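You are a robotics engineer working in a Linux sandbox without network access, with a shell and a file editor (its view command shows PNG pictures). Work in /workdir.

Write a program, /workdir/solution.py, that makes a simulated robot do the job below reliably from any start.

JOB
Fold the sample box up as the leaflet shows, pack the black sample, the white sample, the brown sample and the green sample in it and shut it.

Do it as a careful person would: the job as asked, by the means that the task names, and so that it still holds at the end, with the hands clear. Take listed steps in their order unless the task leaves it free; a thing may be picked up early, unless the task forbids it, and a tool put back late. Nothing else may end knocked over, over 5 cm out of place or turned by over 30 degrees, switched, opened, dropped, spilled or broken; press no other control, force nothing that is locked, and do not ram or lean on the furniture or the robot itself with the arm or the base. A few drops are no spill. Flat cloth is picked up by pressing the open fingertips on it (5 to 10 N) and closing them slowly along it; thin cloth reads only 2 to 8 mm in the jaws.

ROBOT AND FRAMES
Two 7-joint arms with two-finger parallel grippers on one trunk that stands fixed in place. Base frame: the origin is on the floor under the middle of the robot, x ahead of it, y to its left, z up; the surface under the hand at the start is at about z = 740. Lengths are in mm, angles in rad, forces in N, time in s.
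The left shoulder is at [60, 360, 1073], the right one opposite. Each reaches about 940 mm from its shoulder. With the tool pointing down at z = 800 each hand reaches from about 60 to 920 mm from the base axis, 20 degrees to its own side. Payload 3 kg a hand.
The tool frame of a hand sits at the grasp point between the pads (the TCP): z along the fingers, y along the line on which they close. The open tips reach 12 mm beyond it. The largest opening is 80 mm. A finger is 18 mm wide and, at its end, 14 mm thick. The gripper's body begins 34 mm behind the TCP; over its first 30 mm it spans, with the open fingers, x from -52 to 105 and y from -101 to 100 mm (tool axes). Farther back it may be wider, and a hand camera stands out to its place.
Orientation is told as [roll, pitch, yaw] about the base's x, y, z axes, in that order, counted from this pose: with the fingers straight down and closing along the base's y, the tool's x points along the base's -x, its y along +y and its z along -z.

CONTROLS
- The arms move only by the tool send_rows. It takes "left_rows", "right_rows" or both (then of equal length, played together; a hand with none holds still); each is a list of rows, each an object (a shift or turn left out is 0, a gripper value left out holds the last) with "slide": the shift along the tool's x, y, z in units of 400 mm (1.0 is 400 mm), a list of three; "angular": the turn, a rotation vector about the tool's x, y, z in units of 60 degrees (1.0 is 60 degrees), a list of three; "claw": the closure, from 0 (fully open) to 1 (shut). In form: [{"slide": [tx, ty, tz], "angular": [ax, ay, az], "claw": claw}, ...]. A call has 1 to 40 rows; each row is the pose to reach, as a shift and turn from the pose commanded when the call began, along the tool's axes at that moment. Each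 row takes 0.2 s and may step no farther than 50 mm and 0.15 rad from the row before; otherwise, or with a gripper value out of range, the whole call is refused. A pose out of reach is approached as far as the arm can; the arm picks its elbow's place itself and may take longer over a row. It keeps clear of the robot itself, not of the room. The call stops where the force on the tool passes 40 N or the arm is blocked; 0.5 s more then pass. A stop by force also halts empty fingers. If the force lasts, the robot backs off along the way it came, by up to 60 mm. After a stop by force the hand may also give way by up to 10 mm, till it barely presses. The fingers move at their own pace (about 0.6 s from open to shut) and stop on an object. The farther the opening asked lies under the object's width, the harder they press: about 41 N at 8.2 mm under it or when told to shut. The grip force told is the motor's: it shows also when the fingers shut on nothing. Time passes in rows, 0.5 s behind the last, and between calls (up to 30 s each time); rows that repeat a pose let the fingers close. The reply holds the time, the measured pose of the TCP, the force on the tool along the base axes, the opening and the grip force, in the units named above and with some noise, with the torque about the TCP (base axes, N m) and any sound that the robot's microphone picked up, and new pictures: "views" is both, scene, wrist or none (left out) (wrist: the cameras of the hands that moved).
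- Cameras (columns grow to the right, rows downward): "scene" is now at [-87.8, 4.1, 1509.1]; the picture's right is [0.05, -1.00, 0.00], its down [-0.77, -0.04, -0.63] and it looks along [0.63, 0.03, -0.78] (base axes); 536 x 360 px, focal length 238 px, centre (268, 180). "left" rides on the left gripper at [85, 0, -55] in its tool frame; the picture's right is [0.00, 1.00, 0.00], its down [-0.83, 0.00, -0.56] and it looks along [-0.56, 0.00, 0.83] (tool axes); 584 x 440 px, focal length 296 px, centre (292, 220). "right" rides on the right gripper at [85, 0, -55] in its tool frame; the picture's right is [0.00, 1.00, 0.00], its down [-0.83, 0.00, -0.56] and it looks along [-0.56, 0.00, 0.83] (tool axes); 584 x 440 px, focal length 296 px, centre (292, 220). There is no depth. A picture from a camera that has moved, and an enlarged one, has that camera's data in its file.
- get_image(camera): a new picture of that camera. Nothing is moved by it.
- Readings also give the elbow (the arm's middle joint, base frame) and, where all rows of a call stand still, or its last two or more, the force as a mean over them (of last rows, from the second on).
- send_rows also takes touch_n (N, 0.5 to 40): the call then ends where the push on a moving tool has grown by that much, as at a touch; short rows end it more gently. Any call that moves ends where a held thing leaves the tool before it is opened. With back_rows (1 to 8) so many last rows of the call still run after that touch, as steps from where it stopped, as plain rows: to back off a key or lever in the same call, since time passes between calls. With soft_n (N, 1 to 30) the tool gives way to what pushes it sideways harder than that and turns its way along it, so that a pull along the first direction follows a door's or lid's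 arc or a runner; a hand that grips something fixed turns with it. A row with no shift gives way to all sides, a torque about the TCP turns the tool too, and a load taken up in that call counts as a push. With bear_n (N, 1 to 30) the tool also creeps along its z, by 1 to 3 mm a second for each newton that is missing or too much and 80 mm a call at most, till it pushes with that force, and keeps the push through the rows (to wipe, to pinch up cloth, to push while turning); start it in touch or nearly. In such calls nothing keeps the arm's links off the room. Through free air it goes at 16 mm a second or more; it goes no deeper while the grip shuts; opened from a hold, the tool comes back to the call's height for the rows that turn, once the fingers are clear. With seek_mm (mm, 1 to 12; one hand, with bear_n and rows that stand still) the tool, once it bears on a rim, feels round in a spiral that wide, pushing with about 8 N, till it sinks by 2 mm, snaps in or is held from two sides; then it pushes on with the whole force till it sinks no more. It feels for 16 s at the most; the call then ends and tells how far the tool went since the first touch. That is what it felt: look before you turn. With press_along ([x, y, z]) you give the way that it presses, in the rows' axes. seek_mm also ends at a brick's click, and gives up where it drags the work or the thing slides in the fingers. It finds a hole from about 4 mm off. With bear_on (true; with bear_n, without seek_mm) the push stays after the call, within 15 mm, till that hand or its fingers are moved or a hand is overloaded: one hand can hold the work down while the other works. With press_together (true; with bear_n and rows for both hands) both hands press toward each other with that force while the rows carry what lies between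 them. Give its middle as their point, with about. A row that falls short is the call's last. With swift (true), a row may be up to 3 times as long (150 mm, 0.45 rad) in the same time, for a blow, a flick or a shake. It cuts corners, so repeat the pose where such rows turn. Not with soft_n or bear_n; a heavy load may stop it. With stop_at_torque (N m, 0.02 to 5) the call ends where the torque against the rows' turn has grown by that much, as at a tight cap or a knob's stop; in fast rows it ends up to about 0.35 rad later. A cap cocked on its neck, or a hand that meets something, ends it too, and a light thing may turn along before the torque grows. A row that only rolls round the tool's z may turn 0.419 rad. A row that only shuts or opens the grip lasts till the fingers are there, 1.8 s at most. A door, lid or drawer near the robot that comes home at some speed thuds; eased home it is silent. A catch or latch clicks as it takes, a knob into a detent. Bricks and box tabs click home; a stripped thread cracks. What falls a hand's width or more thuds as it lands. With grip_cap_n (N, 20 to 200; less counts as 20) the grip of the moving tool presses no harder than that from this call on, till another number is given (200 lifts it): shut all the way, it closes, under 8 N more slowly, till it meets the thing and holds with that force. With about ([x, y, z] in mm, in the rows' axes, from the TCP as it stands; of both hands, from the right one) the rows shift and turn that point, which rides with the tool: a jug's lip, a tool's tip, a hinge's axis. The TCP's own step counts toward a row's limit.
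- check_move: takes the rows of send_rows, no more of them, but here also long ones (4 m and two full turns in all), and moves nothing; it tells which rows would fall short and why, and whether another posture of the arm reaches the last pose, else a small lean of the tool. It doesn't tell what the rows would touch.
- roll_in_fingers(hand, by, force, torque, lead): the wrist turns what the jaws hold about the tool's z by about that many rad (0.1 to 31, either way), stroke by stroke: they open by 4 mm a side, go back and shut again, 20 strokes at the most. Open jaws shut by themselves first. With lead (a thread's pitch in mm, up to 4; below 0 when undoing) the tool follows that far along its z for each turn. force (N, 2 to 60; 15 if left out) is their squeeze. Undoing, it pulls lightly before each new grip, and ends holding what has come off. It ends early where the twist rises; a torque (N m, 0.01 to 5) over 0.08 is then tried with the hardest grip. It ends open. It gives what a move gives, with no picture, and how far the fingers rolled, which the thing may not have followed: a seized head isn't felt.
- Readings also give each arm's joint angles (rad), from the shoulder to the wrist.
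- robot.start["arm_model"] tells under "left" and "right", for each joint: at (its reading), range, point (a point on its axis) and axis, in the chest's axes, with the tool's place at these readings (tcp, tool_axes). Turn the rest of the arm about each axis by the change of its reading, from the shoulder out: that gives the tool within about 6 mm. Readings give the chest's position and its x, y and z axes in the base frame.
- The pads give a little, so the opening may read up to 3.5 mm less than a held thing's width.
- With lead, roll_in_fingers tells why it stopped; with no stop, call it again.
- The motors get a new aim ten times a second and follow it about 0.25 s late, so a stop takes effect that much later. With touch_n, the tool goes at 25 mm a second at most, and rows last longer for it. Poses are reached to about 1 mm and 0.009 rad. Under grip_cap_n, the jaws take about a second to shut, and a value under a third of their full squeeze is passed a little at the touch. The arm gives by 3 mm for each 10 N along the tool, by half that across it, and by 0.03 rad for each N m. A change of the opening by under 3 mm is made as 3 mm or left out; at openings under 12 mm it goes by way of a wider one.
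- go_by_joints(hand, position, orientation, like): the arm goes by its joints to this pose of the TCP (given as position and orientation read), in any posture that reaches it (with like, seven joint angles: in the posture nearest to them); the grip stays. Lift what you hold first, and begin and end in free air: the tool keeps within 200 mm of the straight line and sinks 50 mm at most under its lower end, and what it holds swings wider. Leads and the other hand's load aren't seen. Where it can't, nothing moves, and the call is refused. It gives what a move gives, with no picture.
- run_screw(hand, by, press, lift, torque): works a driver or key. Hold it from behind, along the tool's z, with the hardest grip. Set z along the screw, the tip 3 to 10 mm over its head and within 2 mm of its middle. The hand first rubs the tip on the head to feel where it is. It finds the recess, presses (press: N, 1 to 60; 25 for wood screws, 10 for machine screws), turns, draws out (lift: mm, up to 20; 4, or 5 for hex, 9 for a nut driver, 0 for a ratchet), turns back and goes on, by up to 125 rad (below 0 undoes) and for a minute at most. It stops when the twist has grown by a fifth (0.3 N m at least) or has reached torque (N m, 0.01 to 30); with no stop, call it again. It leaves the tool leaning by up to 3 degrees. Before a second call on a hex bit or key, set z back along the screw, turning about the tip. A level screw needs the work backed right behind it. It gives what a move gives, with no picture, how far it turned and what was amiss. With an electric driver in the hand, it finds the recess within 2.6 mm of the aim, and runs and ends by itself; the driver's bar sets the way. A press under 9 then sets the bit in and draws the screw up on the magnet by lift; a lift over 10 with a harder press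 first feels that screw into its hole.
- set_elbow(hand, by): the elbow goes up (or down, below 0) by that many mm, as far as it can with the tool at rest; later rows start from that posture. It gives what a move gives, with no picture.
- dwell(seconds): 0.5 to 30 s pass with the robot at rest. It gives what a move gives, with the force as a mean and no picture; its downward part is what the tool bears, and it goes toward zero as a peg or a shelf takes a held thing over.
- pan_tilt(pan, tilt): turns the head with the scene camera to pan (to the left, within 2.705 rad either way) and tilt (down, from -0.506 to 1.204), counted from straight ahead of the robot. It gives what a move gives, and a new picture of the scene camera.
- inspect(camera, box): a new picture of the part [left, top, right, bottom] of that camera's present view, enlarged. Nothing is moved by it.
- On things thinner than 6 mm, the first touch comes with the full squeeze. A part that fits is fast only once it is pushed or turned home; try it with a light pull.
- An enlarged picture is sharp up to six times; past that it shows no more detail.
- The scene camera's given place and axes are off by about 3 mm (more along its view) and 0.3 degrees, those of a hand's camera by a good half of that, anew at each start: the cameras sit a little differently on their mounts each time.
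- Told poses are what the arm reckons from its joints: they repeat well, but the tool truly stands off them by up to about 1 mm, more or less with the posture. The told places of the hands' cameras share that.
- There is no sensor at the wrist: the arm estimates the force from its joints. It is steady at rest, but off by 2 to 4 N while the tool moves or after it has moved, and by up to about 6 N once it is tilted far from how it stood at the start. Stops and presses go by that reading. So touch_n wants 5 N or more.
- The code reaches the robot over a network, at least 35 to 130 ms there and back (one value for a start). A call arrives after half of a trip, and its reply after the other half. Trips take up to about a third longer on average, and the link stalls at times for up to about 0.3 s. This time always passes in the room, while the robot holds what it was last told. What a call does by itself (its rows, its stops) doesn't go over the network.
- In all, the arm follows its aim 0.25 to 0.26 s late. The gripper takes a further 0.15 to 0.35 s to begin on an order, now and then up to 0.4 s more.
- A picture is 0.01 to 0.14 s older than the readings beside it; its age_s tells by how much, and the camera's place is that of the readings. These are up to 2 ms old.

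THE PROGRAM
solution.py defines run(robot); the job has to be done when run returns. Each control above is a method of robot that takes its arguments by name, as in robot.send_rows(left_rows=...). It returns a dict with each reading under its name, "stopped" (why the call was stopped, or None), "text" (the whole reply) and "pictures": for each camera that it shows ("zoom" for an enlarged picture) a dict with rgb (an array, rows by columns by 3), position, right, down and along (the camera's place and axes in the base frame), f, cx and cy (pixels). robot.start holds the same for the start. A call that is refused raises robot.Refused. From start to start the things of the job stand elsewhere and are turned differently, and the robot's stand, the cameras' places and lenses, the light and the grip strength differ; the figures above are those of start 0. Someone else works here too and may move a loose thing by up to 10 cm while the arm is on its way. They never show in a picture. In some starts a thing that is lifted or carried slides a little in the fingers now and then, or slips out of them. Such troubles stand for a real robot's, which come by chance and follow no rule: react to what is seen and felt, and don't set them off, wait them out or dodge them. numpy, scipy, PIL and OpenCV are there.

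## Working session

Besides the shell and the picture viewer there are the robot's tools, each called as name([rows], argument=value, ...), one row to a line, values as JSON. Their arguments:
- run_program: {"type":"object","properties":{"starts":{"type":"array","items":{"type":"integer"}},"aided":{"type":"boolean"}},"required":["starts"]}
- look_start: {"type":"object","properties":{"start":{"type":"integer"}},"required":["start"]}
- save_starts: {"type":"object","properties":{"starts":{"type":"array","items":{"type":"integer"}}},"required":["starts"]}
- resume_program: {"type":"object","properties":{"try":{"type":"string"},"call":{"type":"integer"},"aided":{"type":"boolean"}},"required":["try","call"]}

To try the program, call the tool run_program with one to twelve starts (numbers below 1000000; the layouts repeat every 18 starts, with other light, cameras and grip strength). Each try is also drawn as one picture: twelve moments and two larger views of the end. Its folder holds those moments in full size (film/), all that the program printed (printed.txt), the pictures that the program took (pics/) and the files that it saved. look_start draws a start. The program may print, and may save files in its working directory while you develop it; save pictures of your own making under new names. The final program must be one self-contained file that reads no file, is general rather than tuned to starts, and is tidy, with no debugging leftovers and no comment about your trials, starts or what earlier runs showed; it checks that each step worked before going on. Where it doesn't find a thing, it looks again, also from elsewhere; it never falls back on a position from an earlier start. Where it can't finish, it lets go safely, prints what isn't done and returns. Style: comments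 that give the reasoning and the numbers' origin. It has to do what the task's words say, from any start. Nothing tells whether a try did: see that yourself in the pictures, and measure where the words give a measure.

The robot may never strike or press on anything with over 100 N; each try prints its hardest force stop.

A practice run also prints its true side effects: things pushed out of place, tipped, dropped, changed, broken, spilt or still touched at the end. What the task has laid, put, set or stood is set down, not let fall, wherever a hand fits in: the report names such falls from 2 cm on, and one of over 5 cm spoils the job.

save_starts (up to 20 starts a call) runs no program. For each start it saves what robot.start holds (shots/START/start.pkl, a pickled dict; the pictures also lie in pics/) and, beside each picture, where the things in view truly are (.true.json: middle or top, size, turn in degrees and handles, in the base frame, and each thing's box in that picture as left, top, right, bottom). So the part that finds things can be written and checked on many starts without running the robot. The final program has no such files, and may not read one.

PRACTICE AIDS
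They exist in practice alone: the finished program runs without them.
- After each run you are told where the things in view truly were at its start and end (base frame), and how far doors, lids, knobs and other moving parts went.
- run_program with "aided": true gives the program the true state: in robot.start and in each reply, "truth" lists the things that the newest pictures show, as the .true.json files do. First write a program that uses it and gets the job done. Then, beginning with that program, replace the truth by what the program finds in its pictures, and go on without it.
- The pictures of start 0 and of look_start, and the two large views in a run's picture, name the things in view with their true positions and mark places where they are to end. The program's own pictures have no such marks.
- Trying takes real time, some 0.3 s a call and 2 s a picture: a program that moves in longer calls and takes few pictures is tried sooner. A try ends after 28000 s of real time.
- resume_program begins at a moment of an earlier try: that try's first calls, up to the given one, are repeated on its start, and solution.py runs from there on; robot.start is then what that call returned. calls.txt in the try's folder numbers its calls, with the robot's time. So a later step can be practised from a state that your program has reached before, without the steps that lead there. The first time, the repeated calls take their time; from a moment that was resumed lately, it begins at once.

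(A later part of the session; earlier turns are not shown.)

```bash
cd /workdir/fin; cat f3_vision.py
```

```text
# --------------------------------------------------------------------------- seeing

class View:
    """A picture and its camera.  `error` is how the camera truly sits on its mount (a shift and
    a rotation vector in its own axes); what the spheres in `limbs` may hide is left out."""

    def __init__(self, picture, camera, error, limbs):
        self.camera, self.error = camera, error
        self.position = vec(*picture["position"])
        self.axes = np.column_stack([picture[key] for key in ("right", "down", "along")])
        self.focal, self.centre = picture["f"], vec(picture["cx"], picture["cy"])
        smooth = cv2.GaussianBlur(np.asarray(picture["rgb"], np.float32), (0, 0), 0.7)
        self.size = vec(smooth.shape[1], smooth.shape[0])
        self.blue = np.ascontiguousarray(smooth[..., 2])
        self.logs = np.log(smooth + 6)
        self.logs[self.hidden(limbs)] = np.nan
        # White card is far bluer than wood, in sun and in shade alike.
        self.paleness = self.logs[..., 2] - self.logs[..., 0]

    def hidden(self, limbs):
        width, height = self.size.astype(int)
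        pixels = grid(np.arange(2, height, 4), np.arange(2, width, 4))[:, ::-1]
        sight = np.column_stack([(pixels - self.centre) / self.focal, np.ones(len(pixels))])
        sight /= np.linalg.norm(sight, axis=1, keepdims=True)
        centres = (limbs[:, :3] - self.position) @ self.axes
        tangents = (centres ** 2).sum(1) - limbs[:, 3] ** 2
        apart = tangents > 25 ** 2          # not the spheres about the camera itself
        hit = (sight @ centres[apart].T > np.sqrt(tangents[apart])).any(1)
        hit = hit.reshape(-1, len(range(2, width, 4))).astype(np.uint8)
        mask = cv2.resize(hit, (width, height), interpolation=cv2.INTER_NEAREST) > 0
        mask[:3] = mask[-3:] = mask[:, :3] = mask[:, -3:] = True
        return mask

    def eye(self):
        return self.position + self.axes @ self.error[:3]

    def project(self, points):
        axes = self.axes @ Rotation.from_rotvec(self.error[3:], degrees=True).as_matrix()
        own = (points - self.eye().astype(points.dtype)) @ axes.astype(points.dtype)
        return self.centre + self.focal * own[..., :2] / np.maximum(own[..., 2:], 1)

    def pixel_size(self, points):
        return np.maximum((points - self.position) @ self.axes[:, 2], 1) / self.focal

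    def read(self, image, points):
        """An image's values at these points of the room; NaN where they are not in sight."""
        column, row = np.moveaxis(np.clip(self.project(points), 0, self.size - 1), -1, 0).astype(int)
        return image[row, column]

    def shows(self, points):
        return np.isfinite(self.read(self.paleness, points))


def best_place(score, places):
    scores = np.concatenate([score(places[i:i + 4000]) for i in range(0, len(places), 4000)])
    return places[np.argmax(scores)], float(scores.max())


def places_around(place, reach, step, swing, turn):
    return place + grid(span(reach, step), span(reach, step), span(swing, turn))


def outline_score(view, image, points, outward, width):
    """Scores places from 0 to 1 by how much higher the image is inside an outline than outside.
    The pairs of points lie at mixed distances up to `width`, which gives the score a peak."""
    apart = outward * width * np.resize((1, 0.4, 0.7, 0.2), len(points))[:, None]

    def score(places):
        inside, outside = (view.read(image, placed(points + s * apart, places)) for s in (-1, 1))
        return np.nan_to_num(np.clip(inside - outside, -0.3, 0.3)).mean(1) / 0.3
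    return score


def find_outline(view, points, outward, places):
    """The best of the coarse places for a white outline, sharpened on finer grids."""
    few = slice(None, None, max(1, len(points) // 60))
    place, _ = best_place(outline_score(view, view.paleness, points[few], outward[few], 24), places)
    for width, reach, step, swing, turn in ((14, 30, 6, 8, 2), (8, 8, 2, 2, 0.5)):
        place, score = best_place(outline_score(view, view.paleness, points, outward, width),
                                  places_around(place, reach, step, swing, turn))
    return Frame(*place), score


def draw_box(view, box, angles):
    """Where the view should show white card (1), as against table or the brown cut edges (0),
    at twice the picture's size."""
    canvas = np.zeros(2 * view.size[::-1].astype(int), np.uint8)
    motions, eye, layers = hinge_motions(angles), box.to_own(view.eye()), []
    for name, panel in PANELS.items():
        axes, shift = motions[name]
        own_eye = (eye - shift) @ axes
        shapes = [([(*a, 0), (*b, 0), (*b, CARD), (*a, CARD)], not cut)
                  for owner, a, b, out, cut in BORDERS
                  if owner == name and (own_eye[:2] - a) @ out > 0]
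        if not 0 < own_eye[2] < CARD:
            shapes.append(([(*corner, CARD * (own_eye[2] > 0)) for corner in panel.outline], True))
        middle = axes @ vec(*np.mean(panel.outline, 0), CARD / 2) + shift
        # Lying panels first, then standing ones from far to near, then those that lie on top.
        order = (int(middle[2] > 5) + int(middle[2] > 38), -np.linalg.norm(middle - eye))
        layers.append((order, [(np.array(shape) @ axes.T + shift, white) for shape, white in shapes]))
    for _, shapes in sorted(layers, key=lambda layer: layer[0]):
        for corners, white in shapes:
            corners = box.to_base(corners)
            if view.pixel_size(corners).min() * view.focal > 15:
                pixels = np.clip(2 * view.project(corners) - 0.5, -2e4, 2e4)
                cv2.fillPoly(canvas, [np.round(16 * pixels).astype(np.int32)], int(white), shift=4)
    return canvas


def expected_edges(view, box, angles, width=1.0):
    """The marks at which the picture should turn from white card to something darker within
    `width` pixels: their numbers, pixels, and the way in the picture that leads off the white."""
    points, ways = folded_marks(angles)
    points, ways = box.to_base(points), ways @ box.axes.T
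    pixels = view.project(points)
    along = view.project(points + ways) - pixels
    length = np.linalg.norm(along, axis=1, keepdims=True)
    normals = along[:, ::-1] * (1, -1) / np.maximum(length, 1e-6)
    canvas = draw_box(view, box, angles)

    def white(where):
        column, row = np.clip(2 * where, 0, 2 * view.size - 1).astype(int).T
        return canvas[row, column].astype(int)

    fall = white(pixels - width * normals) - white(pixels + width * normals)
    good = (fall != 0) & view.shows(points) & (length[:, 0] * view.pixel_size(points) > 0.3)
    return np.flatnonzero(good), pixels[good], (normals * fall[:, None])[good], points[good]


def find_edges(view, pixels, normals, reach):
    """How far along each normal (up to `reach` pixels) the blue falls steeply, and by what share.
    Wood has about half the blue of card, a cut edge less; creases and soft shadows stay under
    a tenth."""
    steps = np.arange(-math.ceil(reach.max()) - 2, math.ceil(reach.max()) + 2.1, 0.5)
    where = (pixels[:, None] + normals[:, None] * steps[:, None] - 0.5).astype(np.float32)
    blue = cv2.remap(view.blue, where[..., 0], where[..., 1], cv2.INTER_LINEAR,
                     borderMode=cv2.BORDER_REPLICATE)
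    fall, steps = blue[:, :-4] - blue[:, 4:], steps[2:-2]
    share = (fall / (blue[:, :-4] + 10))[:, 1:-1]
    before, at, after = fall[:, :-2], fall[:, 1:-1], fall[:, 2:]
    offset = steps[1:-1] + 0.25 * (after - before) / np.maximum(2 * at - before - after, 1e-3)
    peak = (at >= before) & (at > after) & (np.abs(offset) <= reach[:, None])
    share = np.where(peak, share, 0)
    best = np.argmax(np.minimum(share, 0.25) * (1 - 0.5 * np.abs(offset) / reach[:, None]), 1)
    rows = np.arange(len(best))
    return offset[rows, best], share[rows, best]


def edge_votes(views, box, angles, panels=PANELS):
    """How many expected edge marks of these panels the pictures bear out, and of how many."""
    found = expected = 0
    for view in views:
        marks, pixels, normals, points = expected_edges(view, box, angles)
        own = np.isin(MARK_PANELS[marks], list(panels))
        if own.any():
            reach = np.maximum(2 / view.pixel_size(points[own]), 1.2)
            found += (find_edges(view, pixels[own], normals[own], reach)[1] > 0.12).sum()
            expected += own.sum()
    return found, expected


def fit_box(views, box, angles, loose=(), cameras=(), reaches=(10, 6, 4, 2.5, 2.5)):
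    """Pull the model's edges onto those in the pictures (Gauss-Newton).  The box's place and the
    angles of the `loose` panels may change, and the mounting errors of `cameras` do in place.
    Returns the place, the angles, and the share of the expected edges that was found."""
    errors = [next(view.error for view in views if view.camera == name) for name in cameras]
    start = np.concatenate([box.place, [angles[name] for name in loose], *errors])
    # What may be believed beforehand: the cameras' figures are those of the robot's data sheet.
    spread = np.concatenate([[50, 50, 20], [8] * len(loose)] + [
        [3, 3, 5, 0.3, 0.3, 0.3] if name == "scene" else [2, 2, 3, 0.2, 0.2, 0.2] for name in cameras])
    belief = np.concatenate([start[:3 + len(loose)], np.zeros(6 * len(cameras))])

    def unpack(values):
        for error, part in zip(errors, values[3 + len(loose):].reshape(-1, 6)):
            error[:] = part
        return Frame(*values[:3]), {**angles, **dict(zip(loose, values[3:]))}

    def misses(values, matches):
        frame, folds = unpack(values)
        points = frame.to_base(folded_marks(folds)[0])
        return np.concatenate([((view.project(points[marks]) - goals) * normals).sum(1) * size
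                               for view, marks, goals, normals, size in matches])

    values = start.copy()
    for reach in reaches:
        matches = []
        for view in views:
            marks, pixels, normals, points = expected_edges(view, *unpack(values))
            if len(marks):
                size = view.pixel_size(points)
                offset, share = find_edges(view, pixels, normals, np.maximum(reach / size, 1.5))
                seen = share > 0.12
                matches.append((view, marks[seen], (pixels + normals * offset[:, None])[seen],
                                normals[seen], size[seen]))
        if sum(len(match[1]) for match in matches) < 20:
            break
        miss = misses(values, matches)
        slopes = np.column_stack([(misses(values + nudge, matches) - miss) / 0.01
                                  for nudge in 0.01 * np.eye(len(values))])
        change = np.zeros(len(values))
        for _ in range(4):
            # Neighbouring marks err alike, so each counts as if it were good to 2 mm only.
            weights = 1 / (1 + ((miss + slopes @ change) / (reach / 3)) ** 2) / 2 ** 2
            change = np.linalg.solve(slopes.T * weights @ slopes + np.diag(spread ** -2.0),
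                                     (belief - values) / spread ** 2 - slopes.T * weights @ miss)
        values += change
    box, angles = unpack(values)
    found, expected = edge_votes(views, box, angles)
    return box, angles, found / max(expected, 40)


def scan_angle(views, box, angles, name, candidates):
    """The angle at which a panel, with those that hang on it, best explains the pictures."""
    family = [name] + [child for child, panel in PANELS.items() if panel.parent == name]
    votes = [edge_votes(views, box, {**angles, name: angle}, family) for angle in candidates]
    scores = np.array([found - 0.5 * expected for found, expected in votes])
    return float(candidates[np.argmax(np.convolve(scores, (1, 2, 1), "same"))])


def search_box(view, guess, angles, places):
    """Search these places for the outline that the box would show against the table at `guess`."""
    marks, pixels, normals, points = expected_edges(view, guess, angles,
                                                    12 / view.pixel_size(guess.origin))
    outward = np.cross(folded_marks(angles)[1][marks] @ guess.axes.T, UP)
    outward *= np.sign(((view.project(points + outward) - pixels) * normals).sum(1))[:, None]
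    keep = (np.isin(marks, expected_edges(view, guess, angles)[0])
            & (np.linalg.norm(outward, axis=1) > 0.7))
    return find_outline(view, guess.to_own(points[keep]), outward[keep] @ guess.axes, places)[0]


def find_leaflet(view, places):
    """The leaflet by the borders of its page and the ends of its foot."""
    width, depth, height = LEAFLET
    across, front = vec(width / 2, 0, 0), vec(0, -depth / 2, 0)
    up = vec(0, sin(LEAFLET_LEAN), cos(LEAFLET_LEAN))
    page, foot = up * height / up[2], vec(0, depth, 0)
    border = [(front + t * across, -up) for t in np.linspace(-0.99, 0.99, 60)]
    border += [(front + page + t * across, up) for t in np.linspace(-0.99, 0.99, 30)]
    border += [(front + t * way + s * across, vec(s, 0, 0))
               for way in (page, foot) for s in SIDES for t in np.linspace(0.02, 0.98, 25)]
    return find_outline(view, *(np.array(column) for column in zip(*border)), places)


def find_table_edge(view, inside):
    """The table's front edge as a frame whose x leads inward.  Coming from `inside`, it is the
    first line at which the brightness falls by a fifth: the top's front face is in shade."""
    depths, along = np.arange(inside, 100, -4.0), span(350, 10)
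    profiles = {}
    for yaw in span(9, 1.5):
        light = view.read(view.logs[..., 0], Frame(0, 100, yaw).to_base(grid(depths, along, [0])))
        profiles[yaw] = np.percentile(np.nan_to_num(light).reshape(len(depths), -1), 40, axis=1)
    yaw = max(profiles, key=lambda key: (np.diff(profiles[key]) ** 2).sum())
    falls = np.flatnonzero(profiles[yaw][:-4] - profiles[yaw][4:] > 0.22)
    if not len(falls):
        raise Trouble("the table's edge is not to be seen")
    return Frame(*Frame(0, 100, yaw).to_base((depths[falls[0] + 3], 0, 0))[:2], yaw)


def colour_maps(view, wood):
    """How much each pixel looks like each sample, from 0 to 1.  Colours count relative to the
    table's wood, which takes out the light's and the camera's cast; each ramp lies between the
    sample's own value and that of the board, the wood or the card."""
    red, green, blue = np.moveaxis(view.logs - wood, -1, 0)

    def ramp(value, none, full):
        return np.clip((value - none) / (full - none), 0, 1)

    greenish = ramp(green - red, 0.2, 0.36)
    neutral = ramp(blue - green, 0.08, 0.2) * (1 - greenish)
    return {"black": neutral * ramp(green, -0.15, -0.55), "white": neutral * ramp(green, -0.7, -0.3),
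            "brown": ramp(red - blue, 0.06, 0.22) * ramp(green, 0, -0.3), "green": greenish}


def top_points(height):
    return grid(span(27, 13.5), span(14, 14), [height + SAMPLE[2]])


def find_board(view, maps, colours, places):
    """The board by the row of samples that lies on it."""
    slots = {colour: top_points(BOARD[2])[::2] + (0, (COLOURS.index(colour) - 1.5) * SAMPLE_PITCH, 0)
             for colour in colours}

    def score(candidates):
        return sum(np.nan_to_num(view.read(maps[colour], placed(points, candidates))).mean(1)
                   for colour, points in slots.items()) / len(slots)

    place, _ = best_place(score, places)
    place, best = best_place(score, places_around(place, 16, 4, 8, 2))
    return Frame(*place), best


def find_sample(view, likeness, height, places):
    """A sample that lies flat at this height: first as a patch of its colour, then by its outline.
    Returns its frame and a score from 0 to 1."""
    around = grid(span(56, 14), span(44, 22), [height + SAMPLE[2] / 2])
    around = around[(np.abs(around[:, :2]) > SAMPLE[:2] / 2 + 18).any(1)]

    def patch(candidates):
        inside, outside = (np.nan_to_num(view.read(likeness, placed(points, candidates))).mean(1)
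                           for points in (top_points(height), around))
        return inside - outside

    def outline(place, with_faces):
        for width, reach, step, swing, turn in ((14, 20, 4, 45, 9), (8, 6, 2, 8, 2), (4, 2, 0.5, 3, 1)):
            eye, border = Frame(*place).to_own(view.eye()), []
            for out in (vec(1, 0, 0), vec(-1, 0, 0), vec(0, 1, 0), vec(0, -1, 0)):
                z = height + SAMPLE[2] * (not with_faces or eye @ out < 30)
                border += [((out / 2 + t * np.cross(UP, out)) * SAMPLE + z * UP, out)
                           for t in np.linspace(-0.45, 0.45, 24)]
            points, outward = (np.array(column) for column in zip(*border))
            place, score = best_place(outline_score(view, 0.3 * likeness, points, outward, width),
                                      places_around(place, reach, step, swing, turn))
        return Frame(*place, height), score

    # The shaded faces toward the camera may or may not pass for the colour, and the patch alone
    # does not tell length from width.
    place, _ = best_place(patch, places)
    return max((outline(place + (0, 0, turn), with_faces)
                for turn in (0, 90) for with_faces in (False, True)), key=lambda found: found[1])
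```

```bash
cd /workdir/fin; cat f4_plan.py f5_poses.py
```

```text
# --------------------------------------------------------------------------- room to work

# `hands` holds the poses that each hand passes, in the box's frame; `rests` are points that need
# the table under them besides the floor; `swing` is how far the box may be turned from pointing
# its lid away from the robot before the arms would get in each other's way.
Step = namedtuple("Step", "name work hands rests swing", defaults=((), 30))
FLOOR_CORNERS = [(u, v, 0) for u, v in PANELS["floor"].outline]
ENOUGH, AMPLE = 10.0, 25.0      # room that covers the errors of sight; room beyond which none cares


def outside_by(over):
    """Distance from a body, given how far points lie outside each of its three pairs of faces."""
    return np.linalg.norm(np.maximum(over, 0), axis=-1) + np.minimum(over.max(-1), 0)


class Surroundings:
    """What stands about the box, and how much room that leaves at other places of the box.
    All methods take an array of places (x, y, yaw) and give the least margin, in mm, of each."""

    def __init__(self):
        self.edge = self.leaflet = self.board = None
        self.samples = {}

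    def gap(self, spheres, places):
        centres = placed(spheres, places)
        u, v, z = np.moveaxis(self.leaflet.to_own(centres), -1, 0)
        before_page = (-LEAFLET[1] / 2 - v) * cos(LEAFLET_LEAN) + z * sin(LEAFLET_LEAN)
        gaps = outside_by(np.stack([np.abs(u) - LEAFLET[0] / 2, z - LEAFLET[2],
                                    np.maximum(before_page, v - LEAFLET[1] / 2)], -1))
        least = (gaps - spheres[:, 3]).min(1)
        low = spheres[:, 2] - spheres[:, 3] < BOARD[2] + SAMPLE[2] + AMPLE
        for frame, size in [(self.board, BOARD)] + [(one, SAMPLE) for one in self.samples.values()]:
            if low.any():
                own = frame.to_own(centres[:, low])
                own[..., :2] = np.abs(own[..., :2])
                over = own - size * (0.5, 0.5, 1)
                over[..., 2] *= np.where(over[..., 2] > 0, 2, 1)    # heights are known better
                least = np.minimum(least, (outside_by(over) - spheres[low, 3]).min(1))
        return least

    def on_table(self, points, places):
        return self.edge.to_own(placed(points, places))[..., 0].min(1)

    def room_for_blank(self, angles, places):
        marks = folded_marks(angles)[0][::7]
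        gap = self.gap(np.column_stack([marks, np.zeros(len(marks))]), places)
        return np.minimum(gap, self.on_table(FLOOR_CORNERS, places))

    def room_for(self, step, places):
        least = 2 * (step.swing - np.abs(wrap(places[:, 2] + 90))) + ENOUGH
        if step.rests:
            least = np.minimum(least, self.on_table(step.rests, places))
        for side, poses in step.hands.items():
            # By the arm's model the wrist, 210 behind the TCP, stays 280 to 795 from the shoulder;
            # it also keeps ahead of the trunk, and turns 160 either way from its middle.
            wrists = placed([pose.point - 210 * pose.axes[:, 2] for pose in poses], places)
            reach = np.linalg.norm(wrists - shoulder(side), axis=-1)
            yaw = wrap(hand_yaw(side, poses[0].axes) + places[:, 2], 70 * side)
            least = np.min([least, 780 - reach.max(1), reach.min(1) - 295, wrists[..., 0].min(1) - 185,
                            160 - np.abs(yaw - 70 * side),
                            self.gap(np.vstack([hand_spheres(pose) for pose in poses]), places)], 0)
        return least

    def better_places(self, box, angles, steps):
        """Places with room for the first step, best first: those that serve more of the
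        following steps too, then those with more room, then the nearer ones."""
        places = grid(np.arange(330, 700, 10.0), np.arange(-200, 400, 10.0), span(30, 6) - 90)
        room = np.minimum(self.room_for_blank(angles, places) + 5, AMPLE)
        places, room = places[room > 0], room[room > 0]
        room = np.minimum(room, self.room_for(steps[0], places))
        wanted = min(ENOUGH + 6, room.max() - 3)
        places, room = places[room >= wanted], room[room >= wanted]
        served = np.zeros(len(places))
        still = np.arange(len(places))
        for step in steps[1:]:
            further = np.minimum(room[still], self.room_for(step, places[still]))
            still, further = still[further >= ENOUGH + 4], further[further >= ENOUGH + 4]
            if not len(still):
                break
            room[still] = further
            served[still] += 1
        far = np.hypot(*(places - box.place)[:, :2].T) + 3 * np.abs(wrap(places[:, 2] - box.yaw))
        return places[np.argsort(-100 * served - room + 0.03 * far)]

    def way_to(self, goal, box, angles, pinch):
        """Places through which the pinching hand can slide the box to the goal, straight or by
        one corner, nowhere much tighter than at the start; None if there is no such way."""
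        start = box.place
        goal = vec(*goal[:2], wrap(goal[2], box.yaw))
        corners = (start + goal) / 2 + grid(span(150, 30), span(150, 30), [0])
        corners = np.vstack([corners + (0, 0, t * (goal[2] - start[2])) for t in (0, -0.35, 0.35)])
        shares = np.linspace(0, 1, 13)[1:, None, None]
        ways = np.concatenate([start + shares * (corners - start), corners + shares * (goal - corners)])

        def room(places):
            return np.minimum(self.room_for_blank(angles, places), self.room_for(pinch, places))

        tightest = room(ways.reshape(-1, 3)).reshape(len(ways), -1).min(0)
        free = tightest >= min(room(np.array([start, goal])).min() - 1, ENOUGH)
        length = np.linalg.norm(corners - start, axis=1) + np.linalg.norm(goal - corners, axis=1)
        return ways[:, np.argmin(np.where(free, length, np.inf))] if free.any() else None


# --------------------------------------------------------------------------- poses on the box

# A fingertip is 14 thick and 18 wide and ends 12 beyond the TCP.
TIP, FINGER, HALF_WIDTH = 12.0, 14.0, 9.0
HOVER = 90.0        # a TCP at this height passes well over the walls (44) and the samples (32)


def raised(pose, height=HOVER):
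    return pose._replace(point=vec(*pose.point[:2], max(pose.point[2], height)))


def pin_pose(u, v, camera_side):
    """Shut fingertips just above the card, to hold it down."""
    return Pose(vec(u, v, TIP + 8), tool_axes(camera_side), 0)


class Rim:
    """Poses of a hand that works at the free edge of a panel of this length.  They are given by
    the fingertip's lower corner on the hinge's side: how far out from the hinge, and how high."""

    def __init__(self, hinge, out, length, camera_side, gap=0):
        self.hinge, self.out, self.length = vec(*hinge, 0), vec(*out, 0), length
        self.axes, self.gap = tool_axes(camera_side), gap

    def at(self, reach, height):
        return Pose(self.hinge + self.out * (reach + FINGER + self.gap / 2) + UP * (height + TIP),
                    self.axes, self.gap)

    def of(self, point):
        offset = point - self.hinge
        return offset @ self.out - FINGER - self.gap / 2, offset[2] - TIP

    def on_back(self, angle):
        """The corner on the panel's outer face, 9 from its edge, with the panel at this angle."""
        return self.at(*((self.length - 9) * ray(angle) + CARD / 2 * (ray(angle - 90) + (0, 1))))

    def extremes(self):
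        return [self.at(self.length + 9, 1), self.at(self.length - 20, 1), self.on_back(150)]


def ear_pose(side, end, angle):
    """The finger behind an ear of a standing side (end 1: at the back), bent to this angle.  Past
    a quarter turn the finger's other corner takes over, nearer the hinge."""
    radius, corner = np.interp(angle, (70, 110), (42, 28)), np.interp(angle, (70, 110), (1, -1))
    u, v = vec(102.5, 78) + radius * ray(angle + 90) + CARD / 2 * ray(angle) + (HALF_WIDTH * corner, FINGER)
    return Pose(vec(side * u, end * v, 38), tool_axes((side, 0, 0)), 0)


def ear_start(side, end):
    return Pose(vec(side * 124, end * 134, 38), tool_axes((side, 0, 0)), 0)


def wall_pose(rim, where, lean, offset, gap):
    """The open hand at the front wall, leaning toward the robot.  The point of the fingertips'
    plane that lies `offset` behind their middle is at `where` (out from the hinge, up)."""
    fingers, outward = -ray(90 - lean), ray(-lean)
    reach, height = vec(*where) - TIP * fingers + offset * outward
    return Pose(rim.hinge + reach * rim.out + height * UP,
                tool_axes((1, 0, 0), fingers[0] * rim.out + fingers[1] * UP), gap)


def wall_end(wall, rest, along):
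    """A point on the inner wall's outer face, with the front wall at the angle `wall` and the two
    creases of the wall's top bent by `rest` together; the first of them takes 5/6 of that."""
    return (vec(0, CARD / 2) + 43 * ray(wall) + 7 * ray(wall + rest * 5 / 6)
            + along * ray(wall + rest) + CARD / 2 * ray(wall + rest - 90))


def lid_point(wall, lid, along, inward):
    """(v, z) of a point of the lid, with the back wall and the lid at these angles."""
    return (vec(81.5, CARD / 2) + 42.5 * ray(wall)
            + along * ray(wall + lid) + inward * ray(wall + lid + 90))


def wing_pose(side, wall, lid, u):
    """One corner of a fingertip on a wing, half way up it.  The hand leans outward more and more,
    so that at the end it keeps off the side wall's edge."""
    lean = np.interp(wall + lid, (0, 90), (8, 25))
    axes = turned(UP, 12 * side) @ tool_axes((side, 0, 0), (-side * sin(lean), 0, -cos(lean)))
    corner = vec(-HALF_WIDTH, -side * FINGER, TIP)
    return Pose(vec(side * u, *lid_point(wall, lid, 118, 19)) - axes @ corner, axes, 0)


def lid_top_pose(lid):
    """The left fingertip on the nearly shut lid, close to the flap."""
    v, z = lid_point(90, lid, 135, -CARD / 2)
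    return Pose(vec(-55, v + FINGER, z + TIP), tool_axes((-1, 0, 0)), 0)


def flap_push_pose(v, z):
    """The right fingertip in front of the flap, leaning back to keep the hand off the lid."""
    axes = tool_axes((1, 0, 0), (0, sin(25), -cos(25)))
    return Pose(vec(65, v, z) - TIP * axes[:, 2] - FINGER * vec(0, cos(25), sin(25)), axes, 0)


# Two rows of two; between them and the walls there is just room for a finger.
SLOTS = dict(zip(COLOURS, ((-40, -19), (40, -19), (-40, 42), (40, 42))))
GRIP_HEIGHT = 14.5      # of the TCP over a sample's foot: the tips stay 2.5 above what it lies on


def slot_pose(colour, height, ahead=0):
    u, v = SLOTS[colour]
    return Pose(vec(u, v + ahead, height), tool_axes((1, 0, 0)))
```

```bash
cd /workdir/fin; sed -n 1,420p f6_job.py
```

```text
# --------------------------------------------------------------------------- the job

class Eyes:
    """Takes the pictures and keeps track of the box and of what stands about it."""

    def __init__(self, robot, arms):
        self.robot, self.arms = robot, arms
        self.errors = {camera: np.zeros(6) for camera in ("scene", "left", "right")}
        self.head = self.wood = self.box = None
        self.angles = dict.fromkeys(PANELS, 0.0)
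        self.around = Surroundings()

    def as_view(self, reply, key, camera):
        return View(reply["pictures"][key], camera, self.errors[camera], limb_spheres(self.arms))

    def turn_head(self, pan, tilt):
        self.head = self.as_view(self.robot.pan_tilt(pan=pan, tilt=tilt), "scene", "scene")

    def from_hand(self, side):
        return self.as_view(self.robot.get_image(camera=NAME[side]), NAME[side], NAME[side])

    def zoom(self, points):
        pixels = np.clip(self.head.project(np.asarray(points, float)), 0, self.head.size)
        part = [*pixels.min(0).tolist(), *pixels.max(0).tolist()]
        if min(part[2] - part[0], part[3] - part[1]) < 10:
            raise Trouble("what is looked for lies outside the head camera's view")
        return self.as_view(self.robot.inspect(camera="scene", box=part), "zoom", "scene")

    def overview(self):
        corners = grid((240, 1000), (-450, 750), [TABLE])
        return self.zoom(np.vstack([corners, (900, 300, TABLE + LEAFLET[2])]))

    def box_views(self, hands):
        marks = folded_marks(self.angles)[0][::10]
        near = marks[:, None] + grid((-30, 30), (-30, 30), (0, 30))
        return [self.zoom(self.box.to_base(near.reshape(-1, 3)))] + [self.from_hand(s) for s in hands]

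    def look(self, hands=(), scan=(), loose=()):
        """Find the box near its last place, else all about.  The panels in `scan` are sought at
        every angle, those in `loose` near their last."""
        for reach in (0, 140, 400):
            if reach:
                self.box = search_box(self.overview(), self.box, self.angles,
                                      places_around(self.box.place, reach, 14, reach / 3, 6))
            views, angles = self.box_views(hands), dict(self.angles)
            box = fit_box(views, self.box, angles, reaches=(10, 6, 4))[0]
            for name in scan:
                angles[name] = scan_angle(views, box, angles, name, np.arange(0, 126, 3.0))
            box, angles, share = fit_box(views, box, angles, [*scan, *loose], reaches=(5, 3, 2.5, 2.5))
            if share > 0.62:
                self.box, self.angles = box, angles
                return views
        raise Trouble("the box is not to be seen in the shape that it should have")

    def find_blank(self):
        view = self.overview()
        anywhere = grid(np.arange(260, 860, 16), np.arange(-400, 600, 16), np.arange(-180, 180, 6))
        self.box = search_box(view, Frame(520, 100, -90), self.angles, anywhere)
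        self.look()
        self.around.edge = find_table_edge(view, self.box.origin[0] - 60)
        table = self.around.edge.to_base(grid(np.arange(30, 550, 10), span(500, 10), [0]))
        self.wood = np.nanmedian(view.read(view.logs, table), 0)

    def look_around(self, colours):
        """Find the leaflet, the board and those samples that are not yet packed."""
        view, around = self.overview(), self.around
        places = (places_around(around.leaflet.place, 130, 13, 20, 5) if around.leaflet else
                  grid(np.arange(450, 1100, 16), np.arange(-600, 900, 16), span(45, 5) - 90))
        leaflet, score = find_leaflet(view, places)
        if score > 0.15:
            around.leaflet = leaflet
        maps = colour_maps(view, self.wood)
        if len(colours) > 2:
            places = (places_around(around.board.place, 130, 13, 32, 8) if around.board else
                      grid(np.arange(280, 920, 16), np.arange(-600, 600, 16), np.arange(-180, 180, 8)))
            board, score = find_board(view, maps, colours, places)
            if score > 0.55:
                around.board = board
        if not around.leaflet or not around.board:
            raise Trouble("the leaflet or the sample board is not to be seen")
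        around.samples = {}
        for colour in colours:
            sample = self.sample_in(view, colour, Frame(*self.board_slot(colour), around.board.yaw), 20)
            sample = sample or self.sample_in(view, colour, Frame(600, 0, 0), 500)
            if sample:
                around.samples[colour] = sample

    def board_slot(self, colour):
        return self.around.board.to_base((0, (COLOURS.index(colour) - 1.5) * SAMPLE_PITCH, 0))[:2]

    def sample_in(self, view, colour, near, reach):
        """The sample within this reach, on the board, the card or the table; None if not seen."""
        likeness = colour_maps(view, self.wood)[colour]
        places = places_around(near.place, reach, 10, 60, 60)
        middles = np.column_stack([places[:, :2], np.full(len(places), TABLE)])
        on_board = (np.abs(self.around.board.to_own(middles)[:, :2]) < BOARD[:2] / 2).all(1)
        on_card = (np.abs(self.box.to_own(middles)[:, :2] - (0, 98)) < (100, 180)).all(1)
        on_table = (self.around.edge.to_own(middles)[:, 0] > 10) & ~on_board & ~on_card
        found = [find_sample(view, likeness, height, places[there]) for height, there in
                 ((BOARD[2], on_board), (CARD, on_card), (0, on_table)) if there.any()]
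        sample, score = max(found, key=lambda one: one[1], default=(None, 0))
        return sample if score > 0.45 else None

    def close_look_at(self, colour, near):
        view = self.zoom(near.to_base(grid((-110, 110), (-110, 110), [10])))
        return self.sample_in(view, colour, near, 30)


class Job:
    # Parked hands leave the table in view of the head, and the elbows stand out so that the
    # wrists can pass each other.  The posture is the same for both (mirrored) arms.
    PARK = {side: Pose(vec(400, -560 * side, TABLE + 190), pointing_down(60 * side), 0)
            for side in SIDES}
    POSTURE = (-2.42, 0.65, 1.82, 2.65, -0.85, 0.89, -0.95)

    def __init__(self, robot):
        self.robot, self.arms = robot, Arms(robot)
        self.eyes = Eyes(robot, self.arms)
        self.finished = set()
        self.elbows = {}
        self.first_side = None

    # ----------------------------------------------------------------- moving about the box

    def go(self, side, poses, **options):
        return self.go_both({side: poses}, **options)

    def go_both(self, ways, **options):
        return self.arms.move({side: [self.eyes.box.pose(pose) for pose in way]
                               for side, way in ways.items()}, **options)

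    def go_freely(self, side, poses, step=5, newtons=12, **options):
        if self.go(side, poses, step=step, touch_n=newtons, **options):
            raise Trouble(f"the {NAME[side]} hand met something on its way")

    def where(self, side):
        return self.eyes.box.to_own(self.arms.pose(side).point)

    def halfway(self, side, pose):
        """A stop between the parking place and a pose.  A hand on the leaflet's side of the
        table does its sideways travel and its turn in front of the leaflet."""
        park = self.PARK[side]
        if side * (self.eyes.around.leaflet.origin[1] - pose.point[1]) < 0:
            return pose._replace(point=vec(min(pose.point[0], park.point[0] + 20), *pose.point[1:]))
        yaw = (hand_yaw(side, pose.axes) + hand_yaw(side, park.axes)) / 2
        return Pose((pose.point + park.point) / 2, pointing_down(yaw), pose.gap)

    def lift(self, side, height=HOVER):
        point, axes, _ = self.arms.aim[side]
        if point[2] < TABLE + height - 5:
            self.arms.move({side: [Pose(vec(*point[:2], TABLE + height), axes)]}, step=20)

    def park(self):
        self.arms.ease_off()
        out = [side for side in SIDES
               if np.linalg.norm(self.arms.aim[side].point - self.PARK[side].point) > 20]
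        for side in out:
            self.lift(side)
        if out:
            self.arms.move({side: [self.halfway(side, self.arms.aim[side]), self.PARK[side]]
                            for side in out})
        # The elbows wander with every round trip.
        for side in out:
            if np.linalg.norm(self.arms.reading(side, "elbow") - self.elbows[side]) > 35:
                self.take_posture(side)

    def take_posture(self, side):
        self.arms.by_joints(side, self.PARK[side].point, 60 * side, self.POSTURE)
        self.elbows[side] = self.arms.reading(side, "elbow")

    def come(self, poses):
        """Bring the hands from parking to above these poses, and see that the box is still there."""
        box = self.eyes.box
        hovers = {side: box.pose(raised(pose)) for side, pose in poses.items()}
        self.arms.move({side: [self.halfway(side, pose), pose] for side, pose in hovers.items()})
        self.eyes.look(hands=poses)
        if self.eyes.box.distance(box) > 10:
            raise Trouble("the box has been moved")

    def lower(self, side, pose):
        """Go over a pose and down to it, feeling the way from the walls' height on."""
        self.lift(side, 70)
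        self.go(side, [raised(pose, 70), raised(pose, 62)], step=30)
        self.go_freely(side, [pose])

    def pin(self, side, pose):
        """Hold the card down, hard enough that it does not slide while a crease is bent."""
        self.lower(side, pose)
        self.go(side, [pose._replace(point=pose.point - 7 * UP)], step=1.2)
        self.arms.bear(side, 28)

    # ----------------------------------------------------------------- getting ready

    def get_ready(self):
        self.arms.move({side: [Pose(vec(440, -340 * side, TABLE + 280), pointing_down(60 * side), 0)]
                        for side in SIDES})
        for side in SIDES:
            self.take_posture(side)
        for pan, tilt in ((0.15, 0.87), (0.3, 0.8), (-0.1, 0.95)):
            self.eyes.turn_head(pan, tilt)
            try:
                self.eyes.find_blank()
                self.eyes.look_around(COLOURS)
                break
            except Trouble as trouble:
                print("Looking again:", trouble)
        else:
            raise Trouble("the things of the job were not found")
        for _ in range(3):
            if self.calibrate():
                return
        raise Trouble("the cameras do not agree on where the box is")

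    def calibrate(self):
        """Each hand looks at the flat blank twice, turned far in between.  The error of its
        camera's mount turns along while the blank does not, which tells the two apart; the head
        camera is then matched to the blank."""
        eyes = self.eyes
        box, views = eyes.box, []
        for side in SIDES:
            for yaw in (-10 * side, 130 * side):
                pose = self.viewpoint(side, yaw)
                self.arms.move({side: [self.halfway(side, pose), pose] if yaw * side < 0 else [pose]},
                               hold=2)
                views.append(eyes.from_hand(side))
            self.park()
        views += eyes.look()
        if eyes.box.distance(box) > 3:
            eyes.look_around(COLOURS)
            return False
        eyes.box, _, share = fit_box(views, eyes.box, eyes.angles, cameras=list(eyes.errors),
                                     reaches=(12, 8, 5, 3, 2.5, 2.5))
        return share > 0.7

    def viewpoint(self, side, yaw):
        """Over the floor, as low as the leaflet lets the hand turn there."""
        middle = self.eyes.box.origin
        for height in (140, 200, 260, 310):
            turning = np.array([[(middle[0], middle[1], angle) for angle in range(0, 360, 20)]])[0]
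            spheres = hand_spheres(Pose(height * UP, FINGERS_DOWN))
            if self.eyes.around.gap(spheres, turning).min() > 2 * AMPLE:
                break
        return Pose(middle + height * UP, pointing_down(yaw), 0)

    # ----------------------------------------------------------------- the order of work

    def steps_left(self):
        if not any(f"{NAME[side]} side" in self.finished for side in SIDES):
            # The flat blank offers no hold, so one side must go up where the blank lies.
            here = self.eyes.box.place[None]
            choices = [(side, worker, v) for worker_is_own in (True, False) for side in SIDES
                       for worker in [side if worker_is_own else -side] for v in (-15, -45, 20)
                       if side * worker * sin(self.eyes.box.yaw) < -0.3]
            self.first_side = max(choices, key=lambda choice: min(
                AMPLE, self.eyes.around.room_for(self.side_step(*choice, swing=180), here)[0]))
        first = self.first_side[0]
        steps = [self.side_step(*self.first_side, swing=180), self.side_step(-first, -first, -15),
                 self.ears_step(-first), self.ears_step(first), self.front_step(), self.flap_step(),
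                 self.wing_step(RIGHT), self.wing_step(LEFT),
                 *map(self.pack_step, COLOURS), self.shut_step()]
        return [step for step in steps if step.name not in self.finished]

    def unpacked(self):
        return [colour for colour in COLOURS if f"{colour} sample" not in self.finished]

    def do(self):
        self.get_ready()
        failures = {}
        while self.steps_left():
            name = self.steps_left()[0].name
            try:
                self.park()
                self.eyes.look()
                self.eyes.look_around(self.unpacked())
                step = self.make_room()
                step.work()
                self.finished.add(step.name)
            except (Trouble, self.robot.Refused) as trouble:
                failures[name] = failures.get(name, 0) + 1
                print(f"Trouble with the {name}: {trouble}")
                if failures[name] > 4:
                    raise Trouble(f"the {name} failed five times")
                self.let_go()
        self.park()

    def let_go(self):
        """Free the hands of the card after a failed step."""
        self.arms.ease_off()
        for side in SIDES:
            if 1 < self.arms.opening(side) < 25:
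                self.arms.move({side: [self.arms.aim[side]._replace(gap=30)]}, hold=2)

    # ----------------------------------------------------------------- sliding the box

    def make_room(self):
        """Slide the box until the next step has room, and return that step."""
        eyes = self.eyes
        for wanted in (ENOUGH, ENOUGH - 4, 0):
            steps = self.steps_left()
            if steps[0].name == f"{COLOURS[0]} sample":
                # A full box is too heavy to turn by one wall: it is packed where it can be shut.
                steps = [steps[-1]] + steps
            room = eyes.around.room_for(steps[0], eyes.box.place[None])[0]
            if steps[0] is steps[-1] and len(steps) > 1:
                room = min(eyes.around.room_for(step, eyes.box.place[None])[0] for step in steps)
            if room >= (wanted if len(self.unpacked()) == len(COLOURS) else 0) or not self.slide(steps):
                break
            self.park()
            eyes.look(loose=self.standing_sides())
        if eyes.around.room_for(steps[0], eyes.box.place[None])[0] < -ENOUGH:
            raise Trouble("there is no room for the hands")
        return self.steps_left()[0]

    def standing_sides(self):
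        return [f"{NAME[side]} side" for side in SIDES if self.eyes.angles[f"{NAME[side]} side"] > 60]

    def slide(self, steps):
        """Pinch a standing side and slide the box to a better place, if there is one."""
        eyes, pinches = self.eyes, []
        for hand_is_own in (True, False):
            for side in SIDES:
                if f"{NAME[side]} side" in self.standing_sides():
                    u = 101.3 + 30 * math.tan(math.radians(90 - eyes.angles[f"{NAME[side]} side"]))
                    pinches += [Step("pinch", None, swing=180, hands={
                        side if hand_is_own else -side:
                            [Pose(vec(side * u, v, 32), tool_axes((0, -1, 0)), 30)]}) for v in (10, -35)]
        here = eyes.box.place[None]
        pinches = [pinch for pinch in pinches if eyes.around.room_for(pinch, here)[0] > 3]
        if not pinches:
            return False
        goals = eyes.around.better_places(eyes.box, eyes.angles, steps)
        for goal in goals[[i for i in (0, 3, 10, 30, 100, 300, 1000) if i < len(goals)]]:
            for pinch in pinches:
                way = None
                if eyes.around.room_for(pinch, goal[None])[0] > ENOUGH:
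                    way = eyes.around.way_to(goal, eyes.box, eyes.angles, pinch)
                if way is not None:
                    (hand, (grip,)), = pinch.hands.items()
                    self.drag(hand, grip, way)
                    return True
        return False

    def drag(self, hand, grip, way):
        self.come({hand: grip})
        self.lower(hand, grip)
        self.go(hand, [grip._replace(gap=0)], hold=2, grip_cap_n=20)
        self.arms.move({hand: [Frame(*place).pose(grip._replace(gap=None)) for place in way]},
                       step=14, turn=0.07)
        self.eyes.box = Frame(*way[-1])
        self.go(hand, [grip], hold=2, grip_cap_n=200)

    # ----------------------------------------------------------------- single creases

    def crease_step(self, name, worker, rim, pin, peak, seconds, aim, leeway, swing=30):
        """Card bent to `peak` and held for some seconds keeps about 0.62 of the bend beyond its
        first 10 degrees.  It is to rest at `aim`, and is bent again while it lacks over `leeway`."""
        def work():
            self.come({worker: rim.at(rim.length - 20, 8), -worker: pin})
            self.pin(-worker, pin)
            bend_to = peak
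            for _ in range(3):
                if self.eyes.angles[name] < 12:
                    self.raise_rim(worker, rim)
                else:
                    self.lower(worker, rim.at(rim.length + 7, 4))
                self.bend(worker, rim, bend_to, seconds)
                self.eyes.angles[name] = aim
                self.eyes.look(hands=[worker], scan=[name])
                lack = aim - self.eyes.angles[name]
                if lack <= leeway:
                    return
                if lack < 30:
                    bend_to = min(bend_to + lack / 0.62, 172)
            if lack > 2 * leeway:
                raise Trouble(f"it stands at {self.eyes.angles[name]:.0f} degrees")

        rests = [tuple(pin.point), tuple(rim.at(rim.length - 20, 0).point)]
        return Step(name, work, {worker: rim.extremes(), -worker: [pin]}, rests, swing)

    def side_step(self, side, worker, v, swing=30):
        rim = Rim((side * 101.3, v), (side, 0), 42, (0, -1, 0))
        return self.crease_step(f"{NAME[side]} side", worker, rim,
                                pin_pose(-side * 70, 20, (-side, 0, 0)), 146, 10, 85, 7, swing)

    def flap_step(self):
        # Past square, so that it clears the front wall when the lid comes down.
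        rim = Rim((50, 277.3), (0, 1), 35.2, (1, 0, 0))
        return self.crease_step("flap", RIGHT, rim, pin_pose(-60, 170, (-1, 0, 0)), 168, 20, 102, 4)

    def wing_step(self, side):
        # Well short of square: only the wings' spring against the sides keeps the lid shut.
        rim = Rim((side * 97.3, 185), (side, 0), 35.2, (0, -1, 0))
        return self.crease_step(f"{NAME[side]} wing", side, rim,
                                pin_pose(-side * 73, 240, (-side, 0, 0)), 102, 4, 57, 9)

    def seat(self, side, rim, newtons):
        """Feel the card's top, then press the fingertip against the cut edge from the side, a
        hair above the table.  Corrects the rim; returns the reach and height that were asked."""
        length = rim.length

        def felt():
            return rim.of(self.where(side))

        self.lower(side, rim.at(length - 20, 7))
        self.go(side, [rim.at(length - 20, 1)], step=1)
        rim.hinge[2] += felt()[1] - CARD
        height = 1.2
        self.go(side, [rim.at(length - 20, 7), rim.at(length + 10, 7), rim.at(length + 10, 3),
                       rim.at(length + 8, height)], step=12)
        for reach in (length + 5, length + 2):
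            height += 0.7 * (0.9 - felt()[1])
            self.go(side, [rim.at(reach, height)])
        height += 0.7 * (0.9 - felt()[1])
        idle, reach = self.arms.force(side), length - 2.5
        for _ in range(5):
            self.go(side, [rim.at(reach, height)], step=3, hold=1)
            push = (self.arms.force(side) - idle) @ self.eyes.box.axes @ rim.out
            if push > newtons - 1.5:
```

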